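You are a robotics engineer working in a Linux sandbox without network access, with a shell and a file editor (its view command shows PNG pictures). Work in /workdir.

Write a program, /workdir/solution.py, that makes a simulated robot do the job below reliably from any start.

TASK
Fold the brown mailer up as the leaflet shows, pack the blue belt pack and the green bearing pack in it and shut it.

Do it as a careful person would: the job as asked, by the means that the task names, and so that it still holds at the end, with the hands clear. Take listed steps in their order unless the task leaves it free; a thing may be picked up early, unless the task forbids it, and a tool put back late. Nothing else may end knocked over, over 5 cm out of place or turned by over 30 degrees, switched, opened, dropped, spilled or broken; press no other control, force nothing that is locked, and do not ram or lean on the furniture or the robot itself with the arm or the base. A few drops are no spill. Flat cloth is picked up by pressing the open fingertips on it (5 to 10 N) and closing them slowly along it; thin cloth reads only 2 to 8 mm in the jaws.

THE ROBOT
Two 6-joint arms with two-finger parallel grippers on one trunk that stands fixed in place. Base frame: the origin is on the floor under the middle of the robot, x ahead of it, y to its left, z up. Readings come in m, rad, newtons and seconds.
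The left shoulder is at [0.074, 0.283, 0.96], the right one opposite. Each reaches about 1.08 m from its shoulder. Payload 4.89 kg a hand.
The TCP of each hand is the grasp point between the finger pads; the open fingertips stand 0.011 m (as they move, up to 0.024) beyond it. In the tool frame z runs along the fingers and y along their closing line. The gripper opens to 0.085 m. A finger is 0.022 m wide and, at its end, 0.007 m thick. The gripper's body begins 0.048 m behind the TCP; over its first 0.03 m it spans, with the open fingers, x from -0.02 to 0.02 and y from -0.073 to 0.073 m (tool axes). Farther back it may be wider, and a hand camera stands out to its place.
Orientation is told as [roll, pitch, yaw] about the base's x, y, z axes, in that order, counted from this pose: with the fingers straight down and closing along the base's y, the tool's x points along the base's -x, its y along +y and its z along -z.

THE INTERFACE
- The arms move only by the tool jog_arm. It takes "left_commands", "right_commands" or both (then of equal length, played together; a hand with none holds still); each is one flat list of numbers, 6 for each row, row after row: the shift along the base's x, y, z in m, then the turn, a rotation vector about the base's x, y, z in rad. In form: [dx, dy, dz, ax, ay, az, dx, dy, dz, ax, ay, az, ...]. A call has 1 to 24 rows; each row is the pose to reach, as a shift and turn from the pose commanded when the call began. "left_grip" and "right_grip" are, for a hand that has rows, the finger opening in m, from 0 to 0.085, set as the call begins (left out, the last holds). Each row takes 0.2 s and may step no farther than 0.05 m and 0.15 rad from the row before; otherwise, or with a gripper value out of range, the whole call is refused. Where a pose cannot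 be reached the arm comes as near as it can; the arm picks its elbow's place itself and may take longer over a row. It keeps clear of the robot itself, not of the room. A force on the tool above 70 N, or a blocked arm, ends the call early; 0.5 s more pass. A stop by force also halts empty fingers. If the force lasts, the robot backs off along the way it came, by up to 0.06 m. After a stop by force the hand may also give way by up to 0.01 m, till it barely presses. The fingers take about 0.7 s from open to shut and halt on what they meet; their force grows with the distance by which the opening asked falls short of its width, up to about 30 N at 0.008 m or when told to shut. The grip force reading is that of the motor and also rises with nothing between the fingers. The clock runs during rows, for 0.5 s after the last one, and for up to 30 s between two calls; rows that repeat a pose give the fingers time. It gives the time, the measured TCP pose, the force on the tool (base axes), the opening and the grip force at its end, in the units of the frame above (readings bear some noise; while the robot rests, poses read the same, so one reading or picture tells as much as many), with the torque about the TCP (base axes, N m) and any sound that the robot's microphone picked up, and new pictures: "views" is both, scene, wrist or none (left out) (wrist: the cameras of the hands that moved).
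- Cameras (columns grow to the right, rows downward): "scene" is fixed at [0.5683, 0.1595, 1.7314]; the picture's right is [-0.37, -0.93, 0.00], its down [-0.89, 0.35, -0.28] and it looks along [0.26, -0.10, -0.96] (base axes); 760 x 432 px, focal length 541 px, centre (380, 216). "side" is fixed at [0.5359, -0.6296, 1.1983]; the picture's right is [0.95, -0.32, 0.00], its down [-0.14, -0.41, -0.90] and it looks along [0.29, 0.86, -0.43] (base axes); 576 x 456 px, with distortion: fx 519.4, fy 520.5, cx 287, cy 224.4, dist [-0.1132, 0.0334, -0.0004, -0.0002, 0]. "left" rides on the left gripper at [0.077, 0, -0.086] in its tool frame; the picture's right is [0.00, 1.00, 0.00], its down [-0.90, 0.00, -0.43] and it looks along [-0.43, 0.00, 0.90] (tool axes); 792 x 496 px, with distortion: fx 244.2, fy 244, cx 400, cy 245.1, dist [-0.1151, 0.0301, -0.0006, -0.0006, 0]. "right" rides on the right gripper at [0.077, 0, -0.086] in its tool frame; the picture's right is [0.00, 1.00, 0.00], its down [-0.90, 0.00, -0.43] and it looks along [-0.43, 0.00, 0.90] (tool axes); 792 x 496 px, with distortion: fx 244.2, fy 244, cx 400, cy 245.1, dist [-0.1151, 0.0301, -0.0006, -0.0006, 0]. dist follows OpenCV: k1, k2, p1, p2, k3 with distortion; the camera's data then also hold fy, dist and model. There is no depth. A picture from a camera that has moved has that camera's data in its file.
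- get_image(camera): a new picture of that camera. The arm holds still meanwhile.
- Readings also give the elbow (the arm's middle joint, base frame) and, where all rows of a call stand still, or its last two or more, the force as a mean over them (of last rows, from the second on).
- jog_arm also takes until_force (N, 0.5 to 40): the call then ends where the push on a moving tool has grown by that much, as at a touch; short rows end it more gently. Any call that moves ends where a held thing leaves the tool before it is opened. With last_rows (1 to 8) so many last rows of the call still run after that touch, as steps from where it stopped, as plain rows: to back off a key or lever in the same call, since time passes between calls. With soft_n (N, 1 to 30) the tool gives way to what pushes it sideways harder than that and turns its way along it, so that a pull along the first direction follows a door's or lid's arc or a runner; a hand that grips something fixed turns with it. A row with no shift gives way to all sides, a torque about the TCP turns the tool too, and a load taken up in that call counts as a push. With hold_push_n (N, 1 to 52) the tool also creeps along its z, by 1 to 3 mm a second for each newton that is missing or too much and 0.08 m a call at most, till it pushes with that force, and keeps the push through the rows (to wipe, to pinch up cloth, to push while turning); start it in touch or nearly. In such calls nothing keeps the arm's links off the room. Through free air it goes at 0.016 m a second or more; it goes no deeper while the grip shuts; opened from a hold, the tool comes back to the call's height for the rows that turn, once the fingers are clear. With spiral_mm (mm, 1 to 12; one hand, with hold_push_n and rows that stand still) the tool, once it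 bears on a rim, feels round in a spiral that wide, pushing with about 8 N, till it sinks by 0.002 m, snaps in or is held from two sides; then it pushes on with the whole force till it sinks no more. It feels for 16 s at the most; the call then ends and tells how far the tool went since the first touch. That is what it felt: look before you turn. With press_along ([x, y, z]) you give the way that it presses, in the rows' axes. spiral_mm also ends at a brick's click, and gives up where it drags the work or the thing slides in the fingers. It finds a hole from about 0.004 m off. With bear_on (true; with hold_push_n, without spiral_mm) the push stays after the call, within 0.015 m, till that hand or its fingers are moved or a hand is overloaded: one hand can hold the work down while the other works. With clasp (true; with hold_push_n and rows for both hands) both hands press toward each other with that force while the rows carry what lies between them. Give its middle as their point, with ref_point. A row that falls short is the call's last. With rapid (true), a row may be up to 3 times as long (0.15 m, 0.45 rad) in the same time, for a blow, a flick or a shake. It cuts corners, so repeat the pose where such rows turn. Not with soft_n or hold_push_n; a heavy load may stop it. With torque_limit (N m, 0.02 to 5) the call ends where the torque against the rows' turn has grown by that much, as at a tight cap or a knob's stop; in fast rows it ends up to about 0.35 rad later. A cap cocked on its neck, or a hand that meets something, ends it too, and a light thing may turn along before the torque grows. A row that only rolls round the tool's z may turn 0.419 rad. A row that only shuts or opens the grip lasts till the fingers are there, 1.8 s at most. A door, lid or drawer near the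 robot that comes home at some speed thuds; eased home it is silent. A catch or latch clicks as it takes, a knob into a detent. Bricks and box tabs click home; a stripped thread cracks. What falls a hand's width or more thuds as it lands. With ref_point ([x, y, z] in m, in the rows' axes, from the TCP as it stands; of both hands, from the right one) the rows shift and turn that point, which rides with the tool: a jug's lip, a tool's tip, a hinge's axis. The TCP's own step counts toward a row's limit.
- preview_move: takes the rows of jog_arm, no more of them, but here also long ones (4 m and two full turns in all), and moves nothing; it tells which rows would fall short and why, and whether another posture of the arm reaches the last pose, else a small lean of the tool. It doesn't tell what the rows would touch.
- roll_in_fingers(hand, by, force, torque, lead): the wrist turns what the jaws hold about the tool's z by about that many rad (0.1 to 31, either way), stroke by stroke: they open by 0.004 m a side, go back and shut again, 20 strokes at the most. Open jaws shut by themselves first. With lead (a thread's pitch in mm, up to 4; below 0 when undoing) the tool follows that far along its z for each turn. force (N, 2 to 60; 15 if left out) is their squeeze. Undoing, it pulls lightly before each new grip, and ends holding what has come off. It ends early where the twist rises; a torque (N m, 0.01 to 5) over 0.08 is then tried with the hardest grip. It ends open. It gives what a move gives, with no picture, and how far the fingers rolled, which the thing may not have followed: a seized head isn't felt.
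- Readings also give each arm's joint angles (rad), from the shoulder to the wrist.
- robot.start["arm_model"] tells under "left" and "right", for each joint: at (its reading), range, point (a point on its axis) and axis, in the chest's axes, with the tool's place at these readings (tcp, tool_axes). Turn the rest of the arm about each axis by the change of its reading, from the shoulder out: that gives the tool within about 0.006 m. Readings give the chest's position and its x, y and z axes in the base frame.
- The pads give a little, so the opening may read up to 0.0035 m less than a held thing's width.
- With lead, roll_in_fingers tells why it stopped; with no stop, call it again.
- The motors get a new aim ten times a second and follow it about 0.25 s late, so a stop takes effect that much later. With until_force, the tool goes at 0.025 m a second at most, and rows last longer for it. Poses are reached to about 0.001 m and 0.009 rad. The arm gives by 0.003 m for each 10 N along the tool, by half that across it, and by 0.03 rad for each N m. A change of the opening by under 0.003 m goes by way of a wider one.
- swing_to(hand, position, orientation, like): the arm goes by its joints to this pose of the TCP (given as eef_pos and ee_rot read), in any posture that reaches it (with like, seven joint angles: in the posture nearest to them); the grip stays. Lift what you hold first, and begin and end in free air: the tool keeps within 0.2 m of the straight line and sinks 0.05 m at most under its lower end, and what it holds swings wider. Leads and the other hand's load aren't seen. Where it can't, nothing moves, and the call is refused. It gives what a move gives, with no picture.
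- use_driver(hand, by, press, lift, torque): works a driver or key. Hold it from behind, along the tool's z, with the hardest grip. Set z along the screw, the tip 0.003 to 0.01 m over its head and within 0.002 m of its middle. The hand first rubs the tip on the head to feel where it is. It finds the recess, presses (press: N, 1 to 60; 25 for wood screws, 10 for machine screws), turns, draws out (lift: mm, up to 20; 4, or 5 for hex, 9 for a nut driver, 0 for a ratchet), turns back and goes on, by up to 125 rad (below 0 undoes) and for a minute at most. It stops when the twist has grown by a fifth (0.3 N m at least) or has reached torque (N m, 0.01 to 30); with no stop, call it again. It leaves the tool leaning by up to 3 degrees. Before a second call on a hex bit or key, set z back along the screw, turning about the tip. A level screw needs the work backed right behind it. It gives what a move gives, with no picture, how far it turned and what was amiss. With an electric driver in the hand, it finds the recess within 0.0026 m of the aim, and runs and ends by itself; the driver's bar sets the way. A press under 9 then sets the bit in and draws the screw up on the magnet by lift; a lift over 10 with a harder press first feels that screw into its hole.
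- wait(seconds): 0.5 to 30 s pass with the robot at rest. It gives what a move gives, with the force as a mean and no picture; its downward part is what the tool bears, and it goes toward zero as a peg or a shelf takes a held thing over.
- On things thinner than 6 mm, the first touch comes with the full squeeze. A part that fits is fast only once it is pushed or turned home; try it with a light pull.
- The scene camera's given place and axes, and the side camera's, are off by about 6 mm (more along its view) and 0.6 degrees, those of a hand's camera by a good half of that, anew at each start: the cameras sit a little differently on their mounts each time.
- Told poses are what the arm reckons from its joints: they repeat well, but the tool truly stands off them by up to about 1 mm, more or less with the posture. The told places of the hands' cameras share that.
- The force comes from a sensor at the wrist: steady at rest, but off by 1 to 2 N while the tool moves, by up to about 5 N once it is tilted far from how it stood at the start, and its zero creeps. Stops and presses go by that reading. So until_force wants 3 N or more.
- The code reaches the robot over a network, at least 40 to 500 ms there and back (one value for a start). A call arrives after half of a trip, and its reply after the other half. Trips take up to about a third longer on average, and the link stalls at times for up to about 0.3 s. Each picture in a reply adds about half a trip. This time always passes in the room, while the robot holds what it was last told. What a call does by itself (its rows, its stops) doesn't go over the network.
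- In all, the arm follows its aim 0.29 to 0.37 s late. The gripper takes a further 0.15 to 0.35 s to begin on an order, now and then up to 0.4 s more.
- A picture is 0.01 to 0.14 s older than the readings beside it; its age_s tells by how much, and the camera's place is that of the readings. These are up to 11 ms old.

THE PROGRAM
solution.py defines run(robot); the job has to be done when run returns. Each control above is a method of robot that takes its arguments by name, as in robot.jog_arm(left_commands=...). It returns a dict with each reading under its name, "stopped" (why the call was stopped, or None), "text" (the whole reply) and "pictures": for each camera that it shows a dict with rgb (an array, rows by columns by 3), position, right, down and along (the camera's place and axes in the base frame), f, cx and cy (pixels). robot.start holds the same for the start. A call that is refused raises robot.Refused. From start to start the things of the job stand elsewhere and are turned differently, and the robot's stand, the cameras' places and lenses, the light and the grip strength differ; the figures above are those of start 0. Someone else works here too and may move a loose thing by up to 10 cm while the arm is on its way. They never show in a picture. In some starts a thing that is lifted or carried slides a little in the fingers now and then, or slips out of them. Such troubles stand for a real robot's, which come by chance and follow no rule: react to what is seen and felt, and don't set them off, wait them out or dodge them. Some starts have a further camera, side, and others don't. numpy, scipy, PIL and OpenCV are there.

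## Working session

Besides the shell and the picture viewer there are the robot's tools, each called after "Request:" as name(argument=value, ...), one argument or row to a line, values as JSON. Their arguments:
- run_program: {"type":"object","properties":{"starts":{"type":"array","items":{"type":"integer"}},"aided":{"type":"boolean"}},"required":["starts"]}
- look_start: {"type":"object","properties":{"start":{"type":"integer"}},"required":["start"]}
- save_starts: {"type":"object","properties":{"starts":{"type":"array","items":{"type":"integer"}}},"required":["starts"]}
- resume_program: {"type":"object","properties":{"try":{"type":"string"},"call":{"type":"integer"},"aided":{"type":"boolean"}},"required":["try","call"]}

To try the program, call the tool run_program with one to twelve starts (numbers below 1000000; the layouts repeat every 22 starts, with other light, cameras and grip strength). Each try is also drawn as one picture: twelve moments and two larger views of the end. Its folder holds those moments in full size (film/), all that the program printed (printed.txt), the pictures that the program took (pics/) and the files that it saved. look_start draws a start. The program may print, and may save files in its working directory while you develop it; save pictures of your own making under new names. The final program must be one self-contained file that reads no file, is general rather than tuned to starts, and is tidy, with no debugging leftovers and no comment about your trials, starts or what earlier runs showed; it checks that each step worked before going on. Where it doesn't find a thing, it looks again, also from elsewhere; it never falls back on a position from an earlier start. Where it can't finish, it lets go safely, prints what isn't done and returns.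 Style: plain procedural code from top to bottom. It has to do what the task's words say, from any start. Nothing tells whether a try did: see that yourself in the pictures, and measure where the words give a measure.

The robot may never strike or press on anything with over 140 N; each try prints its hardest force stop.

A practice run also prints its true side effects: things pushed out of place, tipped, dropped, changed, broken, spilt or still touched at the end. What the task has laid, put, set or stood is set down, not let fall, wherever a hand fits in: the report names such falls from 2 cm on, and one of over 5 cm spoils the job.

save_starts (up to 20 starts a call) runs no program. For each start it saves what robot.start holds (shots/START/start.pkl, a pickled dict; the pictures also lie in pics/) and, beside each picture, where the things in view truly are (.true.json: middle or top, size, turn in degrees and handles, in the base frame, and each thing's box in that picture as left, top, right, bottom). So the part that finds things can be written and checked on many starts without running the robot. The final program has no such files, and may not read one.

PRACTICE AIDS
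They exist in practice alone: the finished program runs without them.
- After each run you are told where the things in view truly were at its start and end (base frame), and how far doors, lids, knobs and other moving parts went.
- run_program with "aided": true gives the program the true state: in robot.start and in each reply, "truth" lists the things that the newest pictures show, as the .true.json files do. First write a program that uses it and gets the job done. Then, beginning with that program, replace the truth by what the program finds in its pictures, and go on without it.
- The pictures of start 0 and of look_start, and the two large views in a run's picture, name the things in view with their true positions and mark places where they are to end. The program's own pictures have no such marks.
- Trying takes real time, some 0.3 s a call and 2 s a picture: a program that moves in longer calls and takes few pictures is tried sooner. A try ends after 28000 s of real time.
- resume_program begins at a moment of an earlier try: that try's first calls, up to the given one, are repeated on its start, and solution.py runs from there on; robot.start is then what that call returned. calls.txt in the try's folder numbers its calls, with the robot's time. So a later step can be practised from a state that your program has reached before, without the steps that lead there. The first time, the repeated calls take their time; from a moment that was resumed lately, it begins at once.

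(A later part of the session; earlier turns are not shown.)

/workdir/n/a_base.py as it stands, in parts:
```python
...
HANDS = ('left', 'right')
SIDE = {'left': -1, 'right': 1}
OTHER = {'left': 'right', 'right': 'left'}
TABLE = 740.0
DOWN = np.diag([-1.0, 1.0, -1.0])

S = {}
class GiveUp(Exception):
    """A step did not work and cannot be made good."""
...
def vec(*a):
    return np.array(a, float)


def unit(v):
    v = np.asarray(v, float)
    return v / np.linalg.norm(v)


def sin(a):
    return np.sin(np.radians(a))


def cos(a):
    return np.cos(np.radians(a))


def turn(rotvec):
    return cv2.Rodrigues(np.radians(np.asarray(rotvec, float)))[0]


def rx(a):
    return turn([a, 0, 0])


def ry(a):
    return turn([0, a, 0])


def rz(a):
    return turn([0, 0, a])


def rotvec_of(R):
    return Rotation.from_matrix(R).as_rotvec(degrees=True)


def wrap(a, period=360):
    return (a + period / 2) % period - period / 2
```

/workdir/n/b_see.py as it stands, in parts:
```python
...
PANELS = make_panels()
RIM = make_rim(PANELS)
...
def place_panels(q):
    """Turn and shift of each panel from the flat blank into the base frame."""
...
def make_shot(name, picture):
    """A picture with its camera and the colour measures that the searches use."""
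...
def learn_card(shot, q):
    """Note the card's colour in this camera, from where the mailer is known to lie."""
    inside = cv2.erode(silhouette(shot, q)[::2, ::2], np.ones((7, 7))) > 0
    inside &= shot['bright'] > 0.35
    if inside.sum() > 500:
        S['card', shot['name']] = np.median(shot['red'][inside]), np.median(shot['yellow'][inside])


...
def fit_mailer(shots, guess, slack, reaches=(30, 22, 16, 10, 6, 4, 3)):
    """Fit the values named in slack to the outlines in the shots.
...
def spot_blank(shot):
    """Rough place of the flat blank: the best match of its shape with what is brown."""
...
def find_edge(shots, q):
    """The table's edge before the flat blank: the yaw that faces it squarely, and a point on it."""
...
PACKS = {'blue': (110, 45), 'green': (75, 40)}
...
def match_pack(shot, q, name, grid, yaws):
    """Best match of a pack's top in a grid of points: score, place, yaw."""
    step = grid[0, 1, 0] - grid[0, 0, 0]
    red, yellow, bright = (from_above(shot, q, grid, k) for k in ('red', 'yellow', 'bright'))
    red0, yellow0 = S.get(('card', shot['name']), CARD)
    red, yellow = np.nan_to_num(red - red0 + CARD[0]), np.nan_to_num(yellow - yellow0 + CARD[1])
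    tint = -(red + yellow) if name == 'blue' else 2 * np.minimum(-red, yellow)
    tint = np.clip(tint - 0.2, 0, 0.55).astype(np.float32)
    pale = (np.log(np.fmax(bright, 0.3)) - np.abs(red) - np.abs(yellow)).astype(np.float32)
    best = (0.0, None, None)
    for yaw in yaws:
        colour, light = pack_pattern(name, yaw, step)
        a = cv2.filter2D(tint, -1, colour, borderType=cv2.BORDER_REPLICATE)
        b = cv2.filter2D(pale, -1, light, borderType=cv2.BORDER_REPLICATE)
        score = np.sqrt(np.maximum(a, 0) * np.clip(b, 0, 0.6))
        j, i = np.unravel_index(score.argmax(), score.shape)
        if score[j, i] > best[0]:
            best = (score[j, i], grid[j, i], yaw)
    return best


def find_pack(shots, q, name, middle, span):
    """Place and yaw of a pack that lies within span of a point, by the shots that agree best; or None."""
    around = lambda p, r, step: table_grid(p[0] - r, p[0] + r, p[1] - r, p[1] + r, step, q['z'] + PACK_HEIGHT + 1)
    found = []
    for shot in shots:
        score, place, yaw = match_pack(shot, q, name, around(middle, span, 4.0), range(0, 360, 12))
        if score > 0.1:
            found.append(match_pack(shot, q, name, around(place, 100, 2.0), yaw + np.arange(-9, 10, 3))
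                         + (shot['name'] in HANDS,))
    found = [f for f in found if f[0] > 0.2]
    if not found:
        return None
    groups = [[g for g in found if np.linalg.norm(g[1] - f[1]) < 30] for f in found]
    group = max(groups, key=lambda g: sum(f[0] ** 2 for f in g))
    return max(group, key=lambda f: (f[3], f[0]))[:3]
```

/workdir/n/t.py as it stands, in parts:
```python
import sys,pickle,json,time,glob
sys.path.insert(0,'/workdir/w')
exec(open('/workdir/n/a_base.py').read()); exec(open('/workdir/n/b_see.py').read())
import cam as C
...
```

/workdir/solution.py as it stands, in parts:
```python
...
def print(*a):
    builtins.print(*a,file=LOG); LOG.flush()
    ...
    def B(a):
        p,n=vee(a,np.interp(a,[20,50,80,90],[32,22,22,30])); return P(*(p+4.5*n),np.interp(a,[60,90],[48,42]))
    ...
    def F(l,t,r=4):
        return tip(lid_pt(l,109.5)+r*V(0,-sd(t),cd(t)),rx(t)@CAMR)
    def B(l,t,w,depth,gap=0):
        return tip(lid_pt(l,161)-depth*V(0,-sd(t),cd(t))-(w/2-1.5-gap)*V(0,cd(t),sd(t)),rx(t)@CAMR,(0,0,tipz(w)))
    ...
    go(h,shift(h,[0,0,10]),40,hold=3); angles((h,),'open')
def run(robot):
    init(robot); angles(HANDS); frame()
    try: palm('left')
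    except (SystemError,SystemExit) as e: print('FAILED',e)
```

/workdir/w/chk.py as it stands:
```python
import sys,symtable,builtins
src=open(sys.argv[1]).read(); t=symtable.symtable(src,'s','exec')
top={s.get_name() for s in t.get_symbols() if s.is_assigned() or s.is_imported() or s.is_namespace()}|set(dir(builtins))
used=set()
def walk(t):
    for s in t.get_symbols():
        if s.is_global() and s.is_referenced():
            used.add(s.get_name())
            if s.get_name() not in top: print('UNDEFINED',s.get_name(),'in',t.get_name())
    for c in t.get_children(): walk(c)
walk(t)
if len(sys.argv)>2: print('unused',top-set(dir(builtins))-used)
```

```bash
cd /workdir; sed -i 's/tint = np.clip(tint - 0.2, 0, 0.55)/tint = np.clip(tint - 0.15, 0, 0.55)/; s/if score > 0.1:/if score > 0.08:/; s/if f\[0\] > 0.2\]/if f[0] > 0.16]/' n/b_see.py
cat > n/c_move.py <<'E'

# ---------------------------------------------------------------- hands

def frame():
    """Axes and origin of the mailer's frame."""
    q = S['mailer']
    return rz(q['yaw']), vec(q['x'], q['y'], q['z'])


def to_base(point):
    M, origin = frame()
    return origin + M @ vec(*point)


def to_mailer(point):
    M, origin = frame()
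    return M.T @ (point - origin)


def lean(tilt=0, toward=0, camera=-90):
    """A hand that leans toward one azimuth (0 right, -90 front), with its camera at another."""
    return turn(tilt * vec(-sin(toward), cos(toward), 0)) @ rz(camera - 180) @ DOWN


def outward(h):
    return 90 - 90 * SIDE[h]


def tip_depth(opening):
    """How far the fingertips stand beyond the TCP."""
    return np.sqrt(57.5 ** 2 - (opening / 2 - 5.5) ** 2) - 33


def tip(point, R, opening=0, offset=(0, 0, 0)):
    """The pose that puts the middle of the fingertips, or a point offset from it, at a point of the mailer."""
    R = frame()[0] @ R
    return to_base(point) - R @ (vec(0, 0, tip_depth(opening)) + offset), R


def measured(h):
    reply = S['reply']
    return 1000 * vec(*reply[h + '_eef_pos']), Rotation.from_euler('xyz', reply[h + '_ee_rot']).as_matrix() @ DOWN


def opening_of(h):
    return 1000 * S['reply'][h + '_grip_width']


def tip_of(h):
    p, R = measured(h)
    return to_mailer(p + R[:, 2] * tip_depth(min(85, opening_of(h))))


def shifted(pose, by):
    return pose[0] + frame()[0] @ vec(*by), pose[1]


def here(h, by=(0, 0, 0)):
    return shifted(S['aim'][h], by)


def between(a, b, t):
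    return a[0] + t * (b[0] - a[0]), turn(t * rotvec_of(b[1] @ a[1].T)) @ a[1]


def rows_along(paths, step, pause):
    """Cut the hands' paths into rows of equal number."""
    rows = {h: [S['aim'][h]] for h in paths}
    for i in range(max(map(len, paths.values()))):
        legs = {h: (rows[h][-1], path[min(i, len(path) - 1)]) for h, path in paths.items()}
        count = max(max(np.linalg.norm(b[0] - a[0]) / step, np.linalg.norm(rotvec_of(b[1] @ a[1].T)) / 8)
                    for a, b in legs.values())
        count = max(1, int(np.ceil(count - 1e-6)))
        for h, (a, b) in legs.items():
            rows[h] += [between(a, b, k / count) for k in range(1, count + 1)]
    return {h: r[1:] + r[-1:] * pause for h, r in rows.items()}


def stopping_point(h, poses):
    """The aim at which a move along these poses was stopped, and the row in which that lies."""
    p = measured(h)[0]
    spots = []
    for a, b in zip(poses, poses[1:]):
        d = b[0] - a[0]
        spots.append(between(a, b, np.clip((p - a[0]) @ d / max(d @ d, 1e-9), 0, 1)))
    i = int(np.argmin([np.linalg.norm(spot[0] - p) for spot in spots]))
    return (spots[i] if np.linalg.norm(spots[i][0] - p) < 3 else measured(h)), i


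def move(paths, grips=None, step=40, pause=1, carrying=False, **options):
    """Move the hands along their paths. False if a touch, or the loss of what is carried, ended it."""
    rows = rows_along({h: p if isinstance(p, list) else [p] for h, p in paths.items()}, step, pause)
    grips = {h + '_grip': float(w) / 1000 for h, w in (grips or {}).items() if w is not None}
    while any(rows.values()):
        commands = {}
        for h in rows:
            p0, R0 = S['aim'][h]
            commands[h + '_commands'] = [float(v) for p, R in rows[h][:24]
                                         for v in np.r_[(p - p0) / 1000, np.radians(rotvec_of(R @ R0.T))]]
        reply = S['reply'] = S['robot'].jog_arm(**commands, **grips, **options)
        S['clicks'] += reply['text'].count('click')
        stopped, grips, done = reply['stopped'] or '', {}, 24
        for h in rows:
            if stopped:
                S['aim'][h], done = stopping_point(h, [S['aim'][h]] + rows[h][:24])
            else:
                S['aim'][h] = rows[h][:24][-1]
            if 'the measured one' in stopped and 'until_force' not in options or 'out of reach' in reply['text']:
                S['aim'][h] = measured(h)
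        if 'passed its limit' in stopped:
            raise GiveUp('a hand ran into something')
        if 'out of reach' in reply['text']:
            raise GiveUp('a pose was out of reach')
        if 'left the tool' in stopped and not carrying:
            rows = rows_along({h: r[done:] for h, r in rows.items()}, step, 0)
        elif stopped:
            return False
        else:
            rows = {h: r[24:] for h, r in rows.items()}
    return True


def go(h, path, grip=None, **options):
    return move({h: path}, {h: grip}, **options)


def both(path_of, grip=None, **options):
    return move({h: path_of(h) for h in HANDS}, dict.fromkeys(HANDS, grip), **options)


def set_grip(h, grip):
    go(h, here(h), grip, pause=3)


def press(h, force, grip=None, pause=5):
    """Press straight down with this force, and keep it up until the hand is next moved."""
    go(h, here(h), grip, pause=pause, hold_push_n=force, bear_on=True, press_along=[0, 0, -1])
    S['aim'][h] = measured(h)


def bear_down(h, force):
    """Lower the hand onto what is just under it and hold that down."""
    if go(h, here(h, (0, 0, -25)), until_force=4, pause=0):
        raise GiveUp('nothing was under the hand that should hold the mailer')
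    press(h, force)


def ease_off(h, grip=None, by=(0, 0, 16)):
    """Take a pressing hand off its work, and note where it then truly is."""
    go(h, here(h, by), grip)
    S['aim'][h] = measured(h)


def home(h):
    return tip((SIDE[h] * 200, 0, 135), lean())


def reach_to_spare(h, pose):
    """By how much the arm could still stretch in this pose."""
    p, R = pose
    wrist = p - 242 * R[:, 2] - vec(60, -420 * SIDE[h], 960)
    out = np.sqrt(max(wrist[0] ** 2 + wrist[1] ** 2 - 134 ** 2, 1))
    bearing = np.degrees(np.arctan2(wrist[1], wrist[0]) + np.arctan2(134, out))
    ahead, aside = vec(cos(bearing), sin(bearing), 0), vec(-sin(bearing), cos(bearing), 0)
    link = unit(np.cross(R[:, 2], aside))
    return 817 - np.linalg.norm(out * ahead + vec(0, 0, wrist[2]) - 100 * link * np.sign(link @ ahead))


def clearance(pose, opening):
    """Least distance between a hand in this pose and the edges of the mailer's panels."""
    p, R = pose
    turns, shifts = place_panels(S['mailer'])
    points = (np.einsum('nij,nj->ni', turns[RIM[0]], RIM[1]) + shifts[RIM[0]] - p) @ R
    points[:, 2] -= tip_depth(opening)
    half = opening / 2
    parts = [((0, 0, -18), (11, half + 10, 18)), ((0, 0, -48), (20, half / 2 + 36, 12)),
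             ((0, 0, -80), (20, half / 7 + 62, 20)), ((0, 0, -200), (42, 48, 100)), ((72, 0, -112), (26, 24, 24))]
    return min(np.linalg.norm(np.maximum(np.abs(points - middle) - size, 0), axis=1).min() for middle, size in parts)


# ---------------------------------------------------------------- looking

def take(*cameras):
    return [make_shot(c, S['robot'].get_image(camera=c)['pictures'][c]) for c in cameras]


def usual_slack(q):
    slack = {'x': 6, 'y': 6, 'yaw': 3}
    for name in list(PANELS)[1:]:
        slack[name] = 1 if abs(q[name]) < 4 else 2 if name.endswith(('top', 'inner')) else 6
    return slack


def look(*hands, **expected):
    """Find the mailer again from these hands. True if the folds named have come to the angles expected."""
    shots = S['shots'] = take(*(hands or HANDS))
    before = S['mailer']
    after = {**before, **{name.replace('_', ' '): angle for name, angle in expected.items()}}
    q, agree, _ = fit_mailer(shots, after, usual_slack(after))
    changed = True
    if expected and agree < 0.9:
        old, old_agree, _ = fit_mailer(shots, before, usual_slack(before))
        if old_agree > agree + 0.05 and max(abs(old[k] - after[k]) for k in PANELS) > 20:
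            q, agree, changed = old, old_agree, False
    if agree < 0.6:
        q, agree = max([(q, agree), search_around(shots, after)], key=lambda f: f[1])
    if agree < 0.4:
        raise GiveUp('the mailer is not to be seen as it should be')
    S['mailer'], S['agree'] = q, agree
    return changed


def search_around(shots, guess):
    """Fit a mailer that may have been moved by a hand's width."""
    fits = []
    for dx in range(-90, 91, 45):
        for dy in range(-90, 91, 45):
            start = {**guess, 'x': guess['x'] + dx, 'y': guess['y'] + dy}
            fits.append(fit_mailer(shots, start, {'x': 40, 'y': 40, 'yaw': 15}, (45, 30, 18, 10, 6))[:2])
    q = max(fits, key=lambda f: f[1])[0]
    return fit_mailer(shots, q, usual_slack(q))[:2]


def fold(change, cameras, what, **expected):
    """Make a fold and see that it is there; make it once more if it is not."""
    for _ in range(2):
        change()
        if look(*cameras, **expected):
            return
    raise GiveUp(what + ' would not fold')

E
cat > n/d_steps.py <<'E'

# ---------------------------------------------------------------- finding the blank

def find_blank():
    """Find the flat blank roughly, with any camera, from higher up if need be."""
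    for attempt in range(3):
        for camera in ('scene',) + HANDS:
            shot, = take(camera)
            q = spot_blank(shot)
            if q is None or not learn_card(shot, q):
                continue
            q, agree, _ = fit_mailer([shot], q, {'x': 20, 'y': 20, 'yaw': 10, 'z': 20}, (16, 10, 6, 4, 3))
            if agree > 0.7:
                S['mailer'] = q
                return shot
        both(lambda h: (vec(450 + 100 * attempt, -SIDE[h] * (450 - 250 * attempt), 1080), DOWN))
    raise GiveUp('the flat mailer was not found')


def calibrate(shots, height_slack):
    """Find how the hand cameras sit on their mounts, and with that where the blank lies."""
    slack = {(h, i): 3 if i < 3 else 0.35 for h in HANDS for i in range(6)}
    guess = {**S['mailer'], **dict.fromkeys(slack, 0.0)}
    return fit_mailer(shots, guess, {**slack, 'x': 20, 'y': 20, 'yaw': 3, 'z': height_slack})[:2]


def survey():
    """Look at the blank from several sides; find the table's edge and the packs."""
    for _ in range(3):
        first, shots = find_blank(), []
        q = S['mailer']
        for swing in (55, -55):
            both(lambda h: (vec(q['x'] - 70, q['y'] - SIDE[h] * 150, q['z'] + 195), rz(SIDE[h] * swing) @ DOWN), 0)
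            shots += take(*HANDS)
        for shot in shots:
            learn_card(shot, q)
        S['mailer'], agree = calibrate(shots, 20)
        edge = find_edge(shots, S['mailer'])
        if agree > 0.7 and edge:
            break
    else:
        raise GiveUp('the mailer and the edge of its table could not be made out')
    S['survey'], S['edge'] = (shots, S['mailer']), edge
    for name in PACKS:
        S[name] = find_pack(shots + [first], S['mailer'], name, to_base((0, 100, 0)), 450)


def overhang():
    """How far the middle of the base lies behind the table's edge, and how far it is turned from it."""
    yaw, point = S['edge']
    return (to_base((0, 0, 0))[:2] - point) @ vec(-sin(yaw), cos(yaw)), wrap(S['mailer']['yaw'] - yaw)


def corner(h, end, gap, z):
    """A shut finger in the corner behind (end 1) or before (end -1) a side panel of the flat blank."""
    R = lean(10 if end > 0 else 0, -90)
    return tip((SIDE[h] * (148 + gap), end * (56 + gap), z), R, offset=(11 * end, 0, 0))


def hover_over_corners(end):
    for _ in range(4):
        before = S['mailer']
        both(lambda h: corner(h, end, 5, 110), 0)
        look()
        if np.hypot(S['mailer']['x'] - before['x'], S['mailer']['y'] - before['y']) < 12:
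            return
    raise GiveUp('the mailer does not lie still')


def feel_table():
    """Touch the table beside the blank, and correct the cameras by its true height."""
    for _ in range(3):
        hover_over_corners(1)
        both(lambda h: corner(h, 1, 5, 14))
        heights = []
        for h in HANDS:
            go(h, corner(h, 1, 5, -12), until_force=3, pause=0)
            p, R = measured(h)
            heights.append((p + R @ vec(11, 0, tip_depth(0)))[2] + 0.4)
        if abs(heights[0] - heights[1]) < 1.8:
            break
    else:
        raise GiveUp('the fingers did not get down beside the mailer')
    now = S['mailer']
    shots, surveyed = S.pop('survey')
    S['mailer'] = {**surveyed, 'z': np.mean(heights)}
    q, _ = calibrate(shots, 0.01)
    S['edge'] = find_edge(shots, q) or S['edge']
    S['mailer'] = {**q, **{k: now[k] + q[k] - surveyed[k] for k in ('x', 'y', 'yaw')}}


def drag_blank(end):
    """With the fingers in two corners, bring the blank square to the table's edge, its front wall over it."""
    start = S['mailer']
    yaw, point = S['edge']
    along, inward = vec(cos(yaw), sin(yaw)), vec(-sin(yaw), cos(yaw))
    offset = np.clip(to_base((0, 0, 0))[:2] @ along, -150, -100)
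    goal = offset * along + (point @ inward + INSET) * inward
    change = {'x': goal[0] - start['x'], 'y': goal[1] - start['y'], 'yaw': wrap(yaw - start['yaw'])}
    paths = {h: [] for h in HANDS}
    for t in np.linspace(0, 1, 8):
        S['mailer'] = {**start, **{k: start[k] + t * d for k, d in change.items()}}
        for h in HANDS:
            paths[h].append(corner(h, end, 0, 0.2))
    move(paths, step=12)
    both(lambda h: [corner(h, end, 3, 2), corner(h, end, 3, 100)])
    look()


def bring_to_edge():
    """Have the blank lie with its front over the table's edge, where a finger can get under it."""
    for _ in range(4):
        inset, skew = overhang()
        if abs(inset - INSET) < 4 and abs(skew) < 2:
            return
        end = 1 if inset + 2.6 * abs(skew) > INSET + 2 else -1
        if tip_of('left')[2] > 10:
            hover_over_corners(end)
            both(lambda h: corner(h, end, 5, 12))
            both(lambda h: corner(h, end, 5, 0.2), until_force=8)
        drag_blank(end)
    raise GiveUp("the mailer could not be brought to the table's edge")


# ---------------------------------------------------------------- walls and ears

def raise_back_wall():
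    """Tip the blank over the table's edge, slip a finger under the lid and swing the back wall up."""
    under = lean(63, 180, 0)
    holder = lambda x, y, z: tip((x, y, z), lean(52, -90), 60, (11, 0, 0))

    def arc(a):
        swing, gap = 20 * np.clip((a - 30) / 60, 0, 1), np.interp(a, [10, 60, 140], [12, 9, 10])
        point = (-72, 56.5 + 118 * cos(a) + gap * sin(a), 1.5 + 118 * sin(a) - gap * cos(a))
        return tip(point, lean(63, 180 - swing, -swing))

    move({'left': tip((-175, 175, 67), under), 'right': holder(0, -100, 25)}, {'right': 60}, pause=0)
    go('right', holder(0, -100, -24), step=8)
    go('left', [tip((-150, 175, 42), under), tip((-72, 175, 14), under)], step=20, pause=0)
    go('right', holder(0, -100, 10), step=8, pause=0)
    go('right', [holder(0, -100, 55), holder(-10, -8, 55), holder(-10, -8, 20)], pause=0)
    bear_down('right', 28)
    go('left', [arc(a) for a in range(20, 131, 10)])
    go('left', [arc(a) for a in (135, 140, 143, 146)], pause=2)
    away = tip((-190, 135, 100), lean(63, 160, -20))
    go('left', [arc(a) for a in range(130, 49, -10)] + [away, home('left')])
    ease_off('right', 64)
    go('right', [holder(-10, -8, 50), holder(0, -130, 80), holder(150, -150, 100)])


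def base_holder(h, x, y, z):
    return tip((SIDE[h] * x, y, z), lean(), 40)


def hold_base(h):
    go(h, [base_holder(h, *p) for p in ((200, 5, 130), (32, 5, 110), (32, 17, 50), (32, 17, 14))], 40)
    bear_down(h, 25)


def free_base(h):
    ease_off(h, 44)
    go(h, [base_holder(h, 32, 10, 50), base_holder(h, 32, 5, 110), home(h)], 0)


def raise_front_wall():
    """From under the overhang, swing the front wall up and well past upright, so that it stays."""
    finger = lambda x, y, z: tip((x, y, z), lean(45, -90))

    def arc(a):
        r, gap = np.interp(a, [0, 90], [50, 42]), np.interp(a, [0, 45, 90, 135, 180], [15, 13, 9, 2, 9])
        return finger(62, -56.5 - r * cos(a) - gap * sin(a), 1.5 + r * sin(a) - gap * cos(a))

    go('right', [finger(150, -150, 100), finger(62, -150, 40), finger(62, -150, -22), finger(62, -112, -22)], 0)
    go('right', [arc(a) for a in range(10, 161, 10)])
    go('right', [arc(a) for a in range(165, 186, 5)], until_force=12, pause=0)
    away = [finger(62, -120, 60), finger(90, -120, 110), tip((190, -30, 130), lean(20, 0))]
    go('right', [arc(a) for a in range(165, 59, -15)] + away)


def fold_ear(h, wall):
    """Push an ear round its crease until it nearly lies on its wall; it springs back to square."""
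    s, end, tilt = SIDE[h], (1 if wall == 'back' else -1), S['mailer'][wall]
    up, inward, out = vec(0, end * cos(tilt), sin(tilt)), vec(0, -end * sin(tilt), cos(tilt)), vec(s, 0, 0)
    crease = vec(s * 90, end * 56.5, 1.5) + 24 * up

    def point(a, gap=10):
        return crease + 36 * (cos(a) * out + sin(a) * inward) + gap * (sin(a) * out - cos(a) * inward)

    def hand(a):
        pitch = np.interp(a, [30, 120], [-end * (95 - tilt), 12 * (end > 0)])
        return rx(pitch) @ lean(np.interp(a, [30, 110], [45, 25]), outward(h))

    behind = point(0, 28)
    go(h, [tip((s * 180, behind[1], 110), hand(0)), tip((s * 175, behind[1], 50), hand(0)), tip(behind, hand(0))], 0)
    go(h, [tip(point(a), hand(a)) for a in np.linspace(0, 160, 12)])
    away = [tip((s * 150, end * 45, 45), hand(60)), tip((s * 180, end * 45, 110), hand(60))]
    go(h, [tip(point(a), hand(a)) for a in np.linspace(145, 60, 6)] + away)


def fold_ears(h):
    fold(lambda: fold_ear(h, 'front'), [h], f'the {h} front ear', **{h + ' front ear': 83})
    fold(lambda: fold_ear(h, 'back'), [h], f'the {h} back ear', **{h + ' back ear': 83, h + ' wing': 47})


def lift_side(h):
    """From under the overhang, crease a side panel so that it stands off the table."""
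    s = SIDE[h]
    finger = lambda x, y, z: tip((s * x, y, z), lean(50, -90))

    def arc(a):
        gap = np.interp(a, [0, 90], [13, 8])
        return finger(93.3 + 95 * cos(a) + gap * sin(a), np.interp(a, [0, 15], [-46, -40]),
                      1.5 + 95 * sin(a) - gap * cos(a))

    go(h, [finger(190, -90, 100), finger(188, -80, -25), finger(188, -47, -25)], 0)
    go(h, [arc(a) for a in range(0, 81, 10)])
    away = [shifted(arc(20), (0, -45, 0)), shifted(arc(20), (s * 40, -45, 90)), tip((s * 220, -20, 135), lean(15, -90))]
    go(h, [arc(a) for a in range(70, 19, -10)] + away)


def right_walls(h):
    """Push the long walls back up, which the folding of their ears has bent outward."""
    for end in (1, -1):
        finger = lambda x, y, z: tip((SIDE[h] * x, end * y, z), rx(-end * 20) @ lean(45, outward(h)))
        go(h, [finger(180, 100, 110), finger(150, 100, 50), finger(76, 100, 42)], 0, pause=0)
        go(h, finger(76, 66, 42), step=12)
        go(h, [finger(76, 100, 42), finger(150, 100, 50), finger(180, 100, 110)], pause=0)
    go(h, home(h))


# ---------------------------------------------------------------- rolling the sides

def hold_ears(h):
    """Pinch the tips of two ears and draw them down, which sets both long walls upright."""
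    jaws = lambda x, y, z: tip((SIDE[h] * x, y, z), lean(35, -90))
    go(h, [jaws(150, -40, 120), jaws(94, -20, 80), jaws(93, 8.5, 30)], 26)
    go(h, jaws(91, 8.5, 30), 0, pause=3)
    if opening_of(h) < 1.5:
        raise GiveUp('the ears were not caught')
    go(h, jaws(91, 8.5, 1), step=5)
    go(h, jaws(91, 7, tip_of(h)[2] - 1), step=4)


def free_ears(h):
    go(h, [here(h, (0, 0, 2)), here(h, (0, -25, 60)), here(h, (SIDE[h] * 70, -40, 110)), home(h)], 24)


def lean_lid_back(h):
    """Bend the lid back, out of the way of the inner walls and the packs."""
    s, R = SIDE[h], lean(30, -90)
    arc = lambda a: tip((s * 30, 56.5 + 80 * sin(a) - 6 * cos(a), 59.5 + 80 * cos(a) + 6 * sin(a)), R)
    go(h, [tip((s * 150, 0, 170), R), tip((s * 30, 0, 150), R), arc(-10)] + [arc(a) for a in range(0, 101, 10)], 0)
    go(h, [arc(a) for a in range(95, 9, -15)] + [tip((s * 150, 0, 170), R), home(h)])


def inner_wall_point(bend, r):
    """A point r along the inner wall when that is bent so far from the outer wall, and the wall's normal."""
    top = min(0.62 * bend, 45 + 0.25 * bend)
    crease = vec(93.3 - 6.8 * sin(top), 59.5 + 6.8 * cos(top))
    return crease + r * vec(-sin(bend), cos(bend)), vec(cos(bend), sin(bend))


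def wrap_side(h):
    """One open finger raises a side and rolls its inner wall over; then the jaws close on both walls."""
    s = SIDE[h]
    hand = lambda tilt: lean(tilt, outward(h)) @ ry(-15)
    finger = lambda x, z, tilt=48: tip((s * x, -4, z), hand(tilt), 59, (0, s * 32.5, -1))
    path = [finger(93.3 + 99 * cos(a) + 4.5 * sin(a), 1.5 + 99 * sin(a) - 4.5 * cos(a)) for a in range(40, 91, 10)]
    for bend in range(10, 91, 10):
        point, normal = inner_wall_point(bend, np.interp(bend, [20, 50, 80, 90], [32, 22, 22, 30]))
        path.append(finger(*(point + 4.5 * normal), np.interp(bend, [60, 90], [48, 42])))
    go(h, [finger(245, 120), finger(235, 62), finger(200, 62)], 59)
    go(h, path)
    for bend in (100, 120, 135, 150, 165):
        point, normal = inner_wall_point(bend, np.interp(bend, [120, 150], [36, 48]))
        inner, outer = point + 1.5 * normal, vec(95.3, np.interp(bend, [120, 150], [24, 11]))
        span, middle = outer - inner, (outer + inner) / 2
        width = np.linalg.norm(span)
        pose = tip((s * middle[0], -4, middle[1]), hand(np.degrees(np.arctan2(-span[1], span[0]))), width)
        go(h, pose, pause=0)
        go(h, pose, width, pause=2)
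    go(h, tip((s * 89.5, -4, 15), hand(0)), 0, step=3, pause=3)
    if not 6 < opening_of(h) < 14:
        raise GiveUp(f'the {h} side did not roll over')


def latch_side(h, ear_hand=None):
    """With the jaws still round the roll, press it down with the palm until its tabs click home."""
    jaws = lambda y, z, tilt: tip((SIDE[h] * 89.5, y, z), lean(tilt, -90))
    set_grip(h, 13)
    go(h, [jaws(12, 27, 30), jaws(34, 34, 48)], step=8)
    go(h, jaws(34, 14, 48), until_force=8, pause=0)
    set_grip(h, 7)
    press(h, 25)
    if ear_hand:
        set_grip(ear_hand, 24)
    for attempt in range(4):
        if attempt:
            press(h, 12, 13)
            press(h, 6, 0)
            press(h, 6, 7.5)
        press(h, 45 if attempt < 2 else 52, pause=8)
        if S['clicks']:
            press(h, 8, 0)
            return
    raise GiveUp(f'the tabs of the {h} side did not click home')


def roll_side(h, ear_hand=None):
    S['clicks'] = 0
    wrap_side(h)
    latch_side(h, ear_hand)
    square = ('outer', 'top', 'inner', 'front ear', 'back ear')
    S['mailer'] = {**S['mailer'], **{f'{h} {name}': 90.0 for name in square}, 'front': 88.0, 'back': 86.0}


def release_roll(h):
    ease_off(h, 34, (0, -6, 14))
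    go(h, [here(h, (0, -35, 50)), here(h, (SIDE[h] * 90, -45, 105)), home(h)])


def slide_onto_table():
    """Slide the box, by its left roll, fully onto the table and midway between the packs."""
    sides = [to_mailer(S[name][1])[0] for name in PACKS if S[name]]
    middle = np.mean(sides) if len(sides) == 2 else 0
    place = to_base((0, 0, 0)) @ frame()[0][:, 0]
    by = vec(np.clip(place + np.clip(middle, -60, 60), -190, -80) - place, 68 - overhang()[0], 0)
    go('left', here('left', by), step=15, hold_push_n=2, press_along=[0, 0, -1])
    S['mailer'] = {**S['mailer'], **dict(zip('xy', to_base(by)))}
    release_roll('left')


# ---------------------------------------------------------------- packing

def seek_pack(name):
    """Where a pack lies now: looked for where it was, then all round, then from elsewhere."""
    views = [(0, 135), (120, 170), (-40, 220)]
    for attempt, (y, z) in enumerate(views):
        if attempt:
            both(lambda h: tip((SIDE[h] * 230, y, z), lean(25, -90)))
        shots = take(*HANDS)
        found = S[name] and find_pack(shots, S['mailer'], name, S[name][1], 190)
        found = found or find_pack(shots + take('scene'), S['mailer'], name, to_base((0, 120, 0)), 450)
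        if found:
            S[name] = found
            if attempt:
                both(home)
            return
    raise GiveUp(f'the {name} pack was not found')


def pack_place(name):
    """Middle of a pack and the azimuth of its length, in the mailer's frame."""
    _, place, yaw = S[name]
    return to_mailer(place) * [1, 1, 0], wrap(yaw - S['mailer']['yaw'], 180)


def in_box(name):
    x, y, _ = pack_place(name)[0]
    return abs(x) < 85 and abs(y) < 55


def grip_pose(grip, middle, azimuth, height):
    """The hand's pose on a pack that lies so, with the pack's underside at this height."""
    camera = azimuth + grip['camera']
    R = rz(camera) @ rx(grip['roll']) @ lean(grip['tilt'], 0, 0)
    low = 3.5 + 11 * sin(grip['tilt']) + grip['width'] / 2 * sin(abs(grip['roll']))
    return tip(middle + rz(camera) @ vec(grip['shift'], 0, height + low), R, grip['width'])


def choose_grip(name):
    """The plainest grip on a pack that an arm can reach and that keeps the hand off the mailer."""
    middle, azimuth = pack_place(name)
    length, width = PACKS[name]
    floor = 3 if in_box(name) else 0
    choices = []
    for h in HANDS:
        for camera in (-180, -90, 0, 90, -270):
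            across = camera % 180 == 0
            if not -205 < azimuth + camera < 25 or not across and length > 80:
                continue
            for tilt in (0, 15, 25, 33, 41):
                for roll in (0, -7, 7, -13, 13) if across else (0,):
                    for shift in (0, length / 2 - 14) if across else (0,):
                        grip = {'hand': h, 'camera': camera, 'tilt': tilt, 'roll': roll, 'shift': shift,
                                'width': width if across else length, 'floor': floor}
                        grip['final'] = across == (name == 'blue') and not (roll or shift or tilt)
                        pose = grip_pose(grip, middle, azimuth, floor)
                        if reach_to_spare(h, pose) > 12:
                            cost = tilt + 3 * abs(roll) + shift / 3 + 30 * (not grip['final'])
                            choices.append((cost + 100 * (SIDE[h] * middle[0] < -60) - SIDE[h] * middle[0] / 99, grip))
    for _, grip in sorted(choices, key=lambda c: c[0]):
        if clearance(grip_pose(grip, middle, azimuth, floor), min(85, grip['width'] + 22)) > 3:
            return grip
    return None


def over_pack(grip, name, back):
    p, R = grip_pose(grip, *pack_place(name), grip['floor'])
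    return p - back * R[:, 2], R


def pick_up(name):
    """Look at a pack from close by and grip it. Gives the grip, or None if it is to be tried again."""
    grip = choose_grip(name)
    if grip is None:
        raise GiveUp(f'the {name} pack lies where no hand can take it')
    h, expected = grip['hand'], S[name]
    back = next((d for d in (110, 85, 60) if reach_to_spare(h, over_pack(grip, name, d)) > 5), 40)
    hover = over_pack(grip, name, back)
    x, y, _ = to_mailer(hover[0])
    way = [] if in_box(name) else [(to_base((SIDE[h] * max(abs(x), 230), min(y, 120), 150)), hover[1])]
    go(h, way + [hover], 85)
    S[name] = find_pack(take(h), S['mailer'], name, expected[1], 170)
    if S[name] and np.linalg.norm(S[name][1] - expected[1]) < 25 and abs(wrap(S[name][2] - expected[2], 180)) < 12:
        grip['camera'] += wrap(expected[2] - S['mailer']['yaw'], 180) - pack_place(name)[1]
        grip['camera'] = 90 * round(grip['camera'] / 90)
        go(h, over_pack(grip, name, 28), min(85, grip['width'] + 22))
        if go(h, over_pack(grip, name, 0), until_force=9):
            set_grip(h, 0)
            if holding(grip):
                return grip
        go(h, [here(h), hover], min(85, grip['width'] + 22))
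    go(h, way + [home(h)])
    return None


def holding(grip):
    return -6 < opening_of(grip['hand']) - grip['width'] < 3


def carry(name, grip):
    """Set the pack down in the box or, if the grip does not allow that, beside it for a new grip."""
    h, s = grip['hand'], SIDE[grip['hand']]
    middle, azimuth = pack_place(name)
    squared = -90 - grip['camera'] if name == 'green' and grip['final'] else 0
    if not grip['final']:
        squared = azimuth if abs(azimuth) < 30 else wrap(np.clip(azimuth + grip['camera'], -170, -10) - grip['camera'])
    elif name == 'blue':
        squared = (0 if azimuth + grip['camera'] > -90 else -180) - grip['camera']
    at = lambda x, y, z, a=squared: grip_pose(grip, vec(x, y, 0), a, z)
    spot = (0, 0 if name == 'blue' else -19, 3) if grip['final'] else (s * 225, 25, 0)
    if in_box(name):
        path = [at(*middle[:2], 20, azimuth)] + ([] if grip['final'] else [at(0, 0, 75), at(*spot[:2], 75)])
    else:
        wide = s * max(s * middle[0], 225)
        path = [at(*middle[:2], 10, azimuth), at(wide, min(middle[1], 200), 10, azimuth), at(s * 225, 25, 10)]
        if grip['final']:
            path += [at(s * 185, spot[1], 10), at(s * 175, spot[1], 75), at(*spot[:2], 75)]
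    for leg in (path, [at(*spot[:2], spot[2] + 12)]):
        if not go(h, leg, carrying=True) or not holding(grip):
            break
    else:
        go(h, at(*spot[:2], spot[2] - 3), until_force=4, pause=0, carrying=True)
    S[name] = (0, to_base((*tip_of(h)[:2], 16)), S['mailer']['yaw'] + squared)
    go(h, here(h, (0, 0, 0.5)), min(85, grip['width'] + 8), pause=3)
    go(h, [here(h, (0, 0, max(0, 120 - tip_of(h)[2]))), home(h)])


def push_blue_back():
    """Make room for the green pack before the blue one."""
    x, y, _ = pack_place('blue')[0]
    finger = lambda y, z: tip((np.clip(x, -25, 25), y, z), lean())
    start = max(y - 40, -41)
    go('left', [finger(-20, 120), finger(start, 70), finger(start, 30)], 0)
    if go('left', finger(start, 9), until_force=6, pause=0):
        go('left', finger(-4, 9), step=12)
    go('left', [here('left', (0, -6, 1)), finger(-14, 110), home('left')])


def lies_right(name):
    (x, y, _), azimuth = pack_place(name)
    length, width = PACKS[name]
    half_x = (length * cos(azimuth) + width * abs(sin(azimuth))) / 2
    half_y = (length * abs(sin(azimuth)) + width * cos(azimuth)) / 2
    return abs(x) + half_x < 78 and (y - half_y > 2 if name == 'blue' else y - half_y > -48 and y + half_y < 12)


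def stow(name):
    for _ in range(9):
        seek_pack(name)
        (x, y, _), azimuth = pack_place(name)
        if in_box(name) and lies_right(name):
            return
        if name == 'blue' and abs(x) < 22 and -6 < y < 55 and abs(azimuth) < 12:
            push_blue_back()
            look()
        else:
            grip = pick_up(name)
            if grip:
                carry(name, grip)
                look()
    raise GiveUp(f'the {name} pack could not be laid in the box')


# ---------------------------------------------------------------- shutting

def on_lid(angle, along, before=0, x=0):
    """A point so far along the lid and before its inner face; the angle counts from upright."""
    return vec(x, 56.5 - along * sin(angle) - before * cos(angle), 59.5 + along * cos(angle) - before * sin(angle))


def lid_angle():
    return S['mailer']['back'] + S['mailer']['lid'] - 90


def hold_box(y):
    """The right hand holds the box down by its right roll."""
    finger = lambda x, z: tip((x, y, z), lean(20, 0, 0), offset=(-11, 0, 0))
    go('right', [finger(150, 120), finger(88, 85), finger(88, 70)], 0)
    bear_down('right', 18)


def free_box():
    ease_off('right')
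    go('right', [here('right', (60, 0, 50)), home('right')])


def on_flap(lid, tilt, along):
    """The left jaws on the flap, their tips so far along it from its crease."""
    return tip(on_lid(lid, 109.5) + along * vec(0, -sin(tilt), cos(tilt)), rx(tilt) @ lean(camera=-180))


def take_lid():
    """Raise the lid with open jaws astride its flap, and pinch it."""
    def astride(lid, tilt, depth, gap=0):
        point = on_lid(lid, 161) - depth * vec(0, -sin(tilt), cos(tilt)) - (28.5 - gap) * vec(0, cos(tilt), sin(tilt))
        return tip(point, rx(tilt) @ lean(camera=-180), 60)

    start = min(lid_angle(), -10)
    tilt = lambda lid: np.interp(lid, [-50, -10], [15, 0])
    approach = [astride(start, tilt(start), depth, 14) for depth in (-40, -25, 20)]
    go('left', [shifted(approach[0], (-120, -60, 10))] + approach[1:], 60)
    go('left', [astride(a, tilt(a), np.interp(a, [-45, -5], [20, 44])) for a in np.linspace(start, 0, 7)])
    go('left', on_flap(0, 0, -12), 24, step=12)
    set_grip('left', 0)
    if not 1.5 < opening_of('left') < 7:
        raise GiveUp('the lid was not caught')


def crease_wings():
    """While the left hand holds the lid, the right one wipes each wing flat; it springs back to square."""
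    ease_off('right')
    go('right', [here('right', (50, -20, 40)), tip((150, -40, 135), lean(65, -90))], pause=0)
    for s in (1, -1):
        finger = lambda x, before: tip(on_lid(0, 74, before, s * x), lean(65, -90), offset=(-11, 0, 0))
        go('right', [finger(145, 75), finger(145, 14)], pause=0)
        go('right', [finger(*p) for p in ((133, 15), (112, 28), (90, 34), (70, 34), (56, 26), (50, 16))], step=10)
        go('right', finger(48, 3), until_force=5, pause=0)
        go('right', [finger(50, 25), finger(56, 45), finger(56, 75)], step=15, pause=0)
    go('right', [tip((150, -40, 135), lean(65, -90)), home('right')])


def crease_flap():
    """Bend the flap far over, then bring the lid forward so that it stays near upright."""
    set_grip('left', 12)
    go('left', on_flap(0, 0, 4), pause=0)
    set_grip('left', 0)
    go('left', [on_flap(a, np.interp(a, [-62, 0], [58, 0]), 4) for a in range(-8, -63, -6)])
    go('left', [on_flap(a, np.interp(a, [-56, 0, 16], [58, 62, 70]), 4) for a in range(-56, 17, 8)])
    go('left', [on_flap(a, 64, 4) for a in (6, -4)], pause=0)
    set_grip('left', 40)
    go('left', [on_flap(-4, 64, 80), tip((-110, -60, 220), rx(30) @ lean(camera=-180)), home('left')])


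def shut_lid():
    """One open finger brings the lid down while the other turns the flap in behind the front wall."""
    R = lean(camera=-180)
    rear = lambda y, z: tip((-20, y - 35, z), R, 70)
    behind = lambda lid, below: rear(*on_lid(lid, 109.5 - below, -1.5)[1:])
    start = lid_angle()
    _, y, z = on_lid(start, 109.5)
    go('left', [tip((-170, 30, 225), R), rear(y + 14, max(z + 52, 200)), rear(y + 14, z - 22)], 85)
    go('left', [behind(a, 22) for a in np.linspace(start, 58, 8)], 78)
    go('left', here('left'), 70, pause=2)
    go('left', [behind(58, 50), behind(58, 76)], step=8)
    go('left', [behind(*p) for p in ((62, 76), (66, 74), (72, 70), (76, 58), (82, 52), (88, 50))], step=4)
    go('left', rear(-2, 50), until_force=14, pause=0)
    go('left', [rear(-2, 130), tip((-170, -10, 200), R), home('left')])


# ---------------------------------------------------------------- the job

def fold_walls():
    fold(raise_back_wall, ['left'], 'the back wall', back=72, left_wing=18)
    hold_base('left')
    fold(raise_front_wall, ['right'], 'the front wall', front=80)


def fold_all_ears():
    fold_ears('right')
    free_base('left')
    look()
    hold_base('right')
    fold_ears('left')


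def prepare_sides():
    fold(lambda: lift_side('left'), ['left'], 'the left side', left_outer=35)
    right_walls('left')
    free_base('right')
    look(front=80, back=72)
    hold_ears('right')
    S['mailer'] = {**S['mailer'], 'front': 91.0, 'back': 88.0}
    fold(lambda: lean_lid_back('left'), ['left'], 'the lid', lid=-52)


def roll_left():
    roll_side('left', 'right')
    free_ears('right')
    look('right')


def roll_right():
    fold(lambda: lift_side('right'), ['right'], 'the right side', right_outer=35)
    roll_side('right')
    release_roll('right')
    slide_onto_table()
    look()


def pack_both():
    for name in PACKS:
        stow(name)


def crease_lid():
    hold_box(-30)
    take_lid()
    crease_wings()
    hold_box(-30)
    crease_flap()
    free_box()
    S['mailer'] = {**S['mailer'], 'back': 90.0, 'lid': -5.0, 'flap': 58.0, 'left wing': 90.0, 'right wing': 90.0}
    look()


def shut():
    for _ in range(3):
        hold_box(-15)
        shut_lid()
        free_box()
        if look(lid=90, flap=90) and lid_angle() > 85:
            return
    raise GiveUp('the lid would not stay shut')


def let_go():
    """Open the hands and take them up and away."""
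    for h in HANDS:
        try:
            S['aim'][h] = measured(h)
            go(h, (S['aim'][h][0] + vec(0, 0, 2), S['aim'][h][1]), min(85, opening_of(h) + 20), pause=3)
            p, R = measured(h)
            S['aim'][h] = p, R
            go(h, [(p - 50 * R[:, 2], R), (p - 50 * R[:, 2] + vec(-20, 0, 70), R)], until_force=15)
        except (GiveUp, S['robot'].Refused):
            print(f'The {h} hand could not be drawn back.')


def run(robot):
    S.update(robot=robot, reply=robot.start, clicks=0)
    S['aim'] = {h: measured(h) for h in HANDS}
    try:
        survey()
        feel_table()
        bring_to_edge()
        fold_walls()
        fold_all_ears()
        prepare_sides()
        roll_left()
        roll_right()
        pack_both()
        crease_lid()
        shut()
        print('The mailer is folded, packed and shut.')
    except (GiveUp, robot.Refused) as trouble:
        let_go()
        print(f'Not done, the mailer is not packed and shut: {trouble}.')
E
python3 - <<'E'
s=open('/workdir/n/b_see.py').read()
s=s.replace("""    if inside.sum() > 500:
        S['card', shot['name']] = np.median(shot['red'][inside]), np.median(shot['yellow'][inside])
""","""    if inside.sum() < 500:
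        return False
    S['card', shot['name']] = np.median(shot['red'][inside]), np.median(shot['yellow'][inside])
    return True
""")
open('/workdir/n/b_see.py','w').write(s)
s=open('/workdir/n/a_base.py').read()
s=s.replace("TABLE = 740.0\n","TABLE = 740.0    # a first guess at the table's height, which is then measured\nINSET = 32.0     # the middle of the base lies this far behind the table's edge while it is folded\n")
open('/workdir/n/a_base.py','w').write(s)
E
cat > n/z_dev.py <<'E'

# ======== DEV LAYER ========
import inspect as _insp, pickle as _pk, time as _tm, base64 as _b64
_L=open('log.txt','w'); _D=[]; _T={}; _N=[0]
_NM={'front wall':'front','back wall':'back','lid':'lid','tuck flap':'flap'}
for _h in HANDS: _NM.update({_h+' outer wall':_h+' outer',_h+' wall top':_h+' top',_h+' inner wall':_h+' inner',_h+' front ear':_h+' front ear',_h+' back ear':_h+' back ear',_h+' lid wing':_h+' wing'})
_SH={v:(''.join(w[0] for w in v.split()) if ' ' in v else v) for v in _NM.values()}
def _log(*a): print(*a,file=_L); _L.flush()
_SKIP={'move','go','both','<lambda>','jog_arm','get_image','take','<listcomp>','set_grip','_w','fold','_look','_where','_fp'}
def _where():
    f=[x for x in _insp.stack(0)[1:] if x.function not in _SKIP]
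    return f[0].function if f[0].function not in('press','bear_down','ease_off') else f[0].function[:4]+'/'+[x.function for x in f if x.function not in('press','bear_down','ease_off')][0]
def _truth(r):
    T={t['name']:t for t in r.get('truth') or []}; _T.update(T); return T
def _tq(T):
    if 'brown mailer' not in T: return None
    m=T['brown mailer']; a=m['yaw']; A=[(0,0)]; B=[m['centre'][:2]]
    for k,p in {'left outer wall':(-93.3,0),'right outer wall':(93.3,0),'front wall':(0,-56.5),'back wall':(0,56.5)}.items():
        if 'brown mailer '+k in T: A.append(p); B.append(T['brown mailer '+k]['pivot'][:2])
    A=vec(*A); B=1000*vec(*B)
    if len(A)>2:
        a0=A-A.mean(0); b0=B-B.mean(0); a=float(np.clip(np.degrees(np.arctan2((a0[:,0]*b0[:,1]-a0[:,1]*b0[:,0]).sum(),(a0*b0).sum())),a-.5,a+.5))
    return (B-A@rz(a)[:2,:2].T).mean(0),a,m['tilt']
def _tline(T,est=False):
    s=''; t=_tq(T)
    if t and 'mailer' in S: s+='off(%.1f %.1f %.1f t%d)'%(*to_mailer(vec(*t[0],740))[:2],wrap(t[1]-S['mailer']['yaw']),t[2])
    for k,v in _NM.items():
        if 'brown mailer '+k in T:
            a=T['brown mailer '+k]['now']; e=S['mailer'][v] if est else a
            if abs(e-a)>5 or v in('front','back') or abs(a)>3 and not (80<a<95 and (v.endswith(('ear','outer')) or est)): s+=' %s=%.0f'%(_SH[v],a)+('(%.0f)'%e if abs(e-a)>2.5 else '')
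    return s
class _Proxy:
    def __init__(s,r): s.r=r; s.start=r.start; s.Refused=r.Refused; s.seen={}
    def get_image(s,camera,quiet=False):
        r=s.r.get_image(camera=camera); _N[0]+=1; s.seen.update(_truth(r)); p=r['pictures'][camera]
        cv2.imwrite('d%03d_%s.png'%(_N[0],camera),p['rgb'][...,::-1])
        _D.append(dict(n=_N[0],c=camera,cam={k:v for k,v in p.items() if k!='rgb'},truth=r.get('truth'),where=_where(),est=S.get('mailer')))
        _pk.dump(_D,open('data.pkl','wb')); return r
    def jog_arm(s,**k):
        r=s.r.jog_arm(**k); _N[0]+=1; old=S['reply']; S['reply']=r; w=_where(); s.seen={}
        t='#%d %.0fs %s'%(_N[0],r['time_s'],w); hs=[h for h in HANDS if h+'_commands' in k]
        for h in hs: t+=' %s(%.1f %.1f %.1f) F(%.0f %.0f %.0f) w%.1f'%(h[0].upper(),*tip_of(h),*(frame()[0].T@vec(*r[h+'_force'])),opening_of(h)) if 'mailer' in S else ''
        x=[l for l in r['text'].split('\n') if not l.startswith(('left_','right_','time_s','chest','stops so far'))]
        t+=' '+' | '.join('TOUCH' if 'by as much as was asked' in l else l[:150] for l in x)
        if w in WATCH and _AID:
            s.get_image(hs[0]); t+='  >#%d '%_N[0]+_tline(s.seen)
        _log(t); return r
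_look0=look
def _look(*a,**k):
    try: ok=_look0(*a,**k)
    finally: _D[-1]['fit']=S['mailer']
    _log('   LOOK #%d %s ok=%d a=%.2f (%.0f %.0f %.1f)'%(_N[0],_where(),ok,S['agree'],S['mailer']['x'],S['mailer']['y'],S['mailer']['yaw']),_tline(S['robot'].seen,True) if _AID else ' '.join('%s=%.0f'%(_SH[k],S['mailer'][k]) for k in _SH if abs(S['mailer'][k])>4 and (' ' not in k or not 80<S['mailer'][k]<96))); return ok
look=_look
_fp0=find_pack
def _fp(shots,q,name,*a):
    f=_fp0(shots,q,name,*a); t=[v for k,v in _T.items() if k.startswith(name+' b')]
    _log('   PACK',name,len(shots),f and '%.2f (%.0f %.0f) %.0f'%(f[0],*to_mailer(f[1])[:2],wrap(f[2]-S['mailer']['yaw'],180)),t and 'true (%.0f %.0f %.0f) %.0f'%(*to_mailer(1000*vec(*t[0]['centre'])),wrap(t[0]['yaw']-S['mailer']['yaw'],180))); return f
find_pack=_fp
_cg0=choose_grip
def choose_grip(name):
    g=_cg0(name); _log('   GRIP',g and list(g.values())); return g
_STEPS=[l.strip()[:-2] for l in _insp.getsource(run).split('\n') if l.startswith(' '*8) and l.strip().endswith('()') and 'let_go' not in l] if 0 else STEPNAMES
def _wrapstep(name):
    f=globals()[name]
    def _w():
        global RESUME
        if RESUME:
            if RESUME[0]!=name: return
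            S.update(_pk.loads(_b64.b64decode(RESUME[2]))); _N[0]=RESUME[1]; RESUME=None
        st=_b64.b64encode(_pk.dumps({k:v for k,v in S.items() if k not in('robot','shots','survey','reply')}|{'reply':{k:v for k,v in S['reply'].items() if k not in('pictures','truth')}})).decode()
        open('states.txt','a').write('%s %d %s\n'%(name,_N[0],st)); _log('== %s call %d'%(name,_N[0]),'edge %.1f %.1f'%overhang() if 'edge' in S else '')
        if name==STOP: raise SystemExit
        f()
    globals()[name]=_w
for _n in _STEPS: _wrapstep(_n)
_run0=run; _lg0=let_go
def let_go():
    import sys; _log('GIVE UP',repr(sys.exc_info()[1]))
    for c in('scene','left','right'): S['robot'].get_image(c)
    _log(_tline(S['robot'].seen)); _lg0()
def run(robot):
    global _AID
    _AID='truth' in robot.start or RESUME is not None and AIDED
    try: _run0(_Proxy(robot))
    except SystemExit: pass
    except Exception:
        import traceback; _log(traceback.format_exc())
    _log('END cpu %.0f'%_tm.process_time())
E
cat > mk <<'E'
#!/usr/bin/env python3
# mk [final] [watch=a,b] [stop=step] [resume=run:step]
import sys,re,os,subprocess
os.chdir('/workdir'); o=dict(a.split('=') if '=' in a else (a,1) for a in sys.argv[1:])
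s=''.join(open('n/'+f).read() for f in('a_base.py','b_see.py','c_move.py','d_steps.py'))
if 'final' not in o:
    steps=re.findall(r'^        (\w+)\(\)$',s[s.index('def run('):],re.M); steps.remove('let_go'); res=None
    if 'resume' in o:
        r,st=o['resume'].split(':'); l=[l.split() for l in open('runs/%s/states.txt'%r) if l.split()[0]==st][0]; res=(st,int(l[1]),l[2]); print('resume',r,'call',l[1])
    s+='\nSTEPNAMES=%r\nWATCH=%r\nSTOP=%r\nRESUME=%r\nAIDED=True\n'%(steps,o.get('watch','').split(','),o.get('stop'),res)+open('n/z_dev.py').read()
open('solution.py','w').write(s); subprocess.run('python3 -m py_compile solution.py; python3 w/chk.py solution.py',shell=True)
E
cat > lg <<'E'
#!/bin/bash
# lg run_start [from-regex] [lines] [grep]
d=/workdir/runs/$1; [ -z "$1" ] && d=$(ls -dt /workdir/runs/* | head -1); echo $d; cut -c1-230 $d/log.txt | sed -n "/${2:-.}/,\$p" | grep -E "${4:-.}" | head -${3:-200}; cut -c1-200 $d/printed.txt | tail -2
E
./mk; wc -l solution.py
```

```text
UNDEFINED _AID in jog_arm
UNDEFINED _AID in _look
1420 solution.py
```

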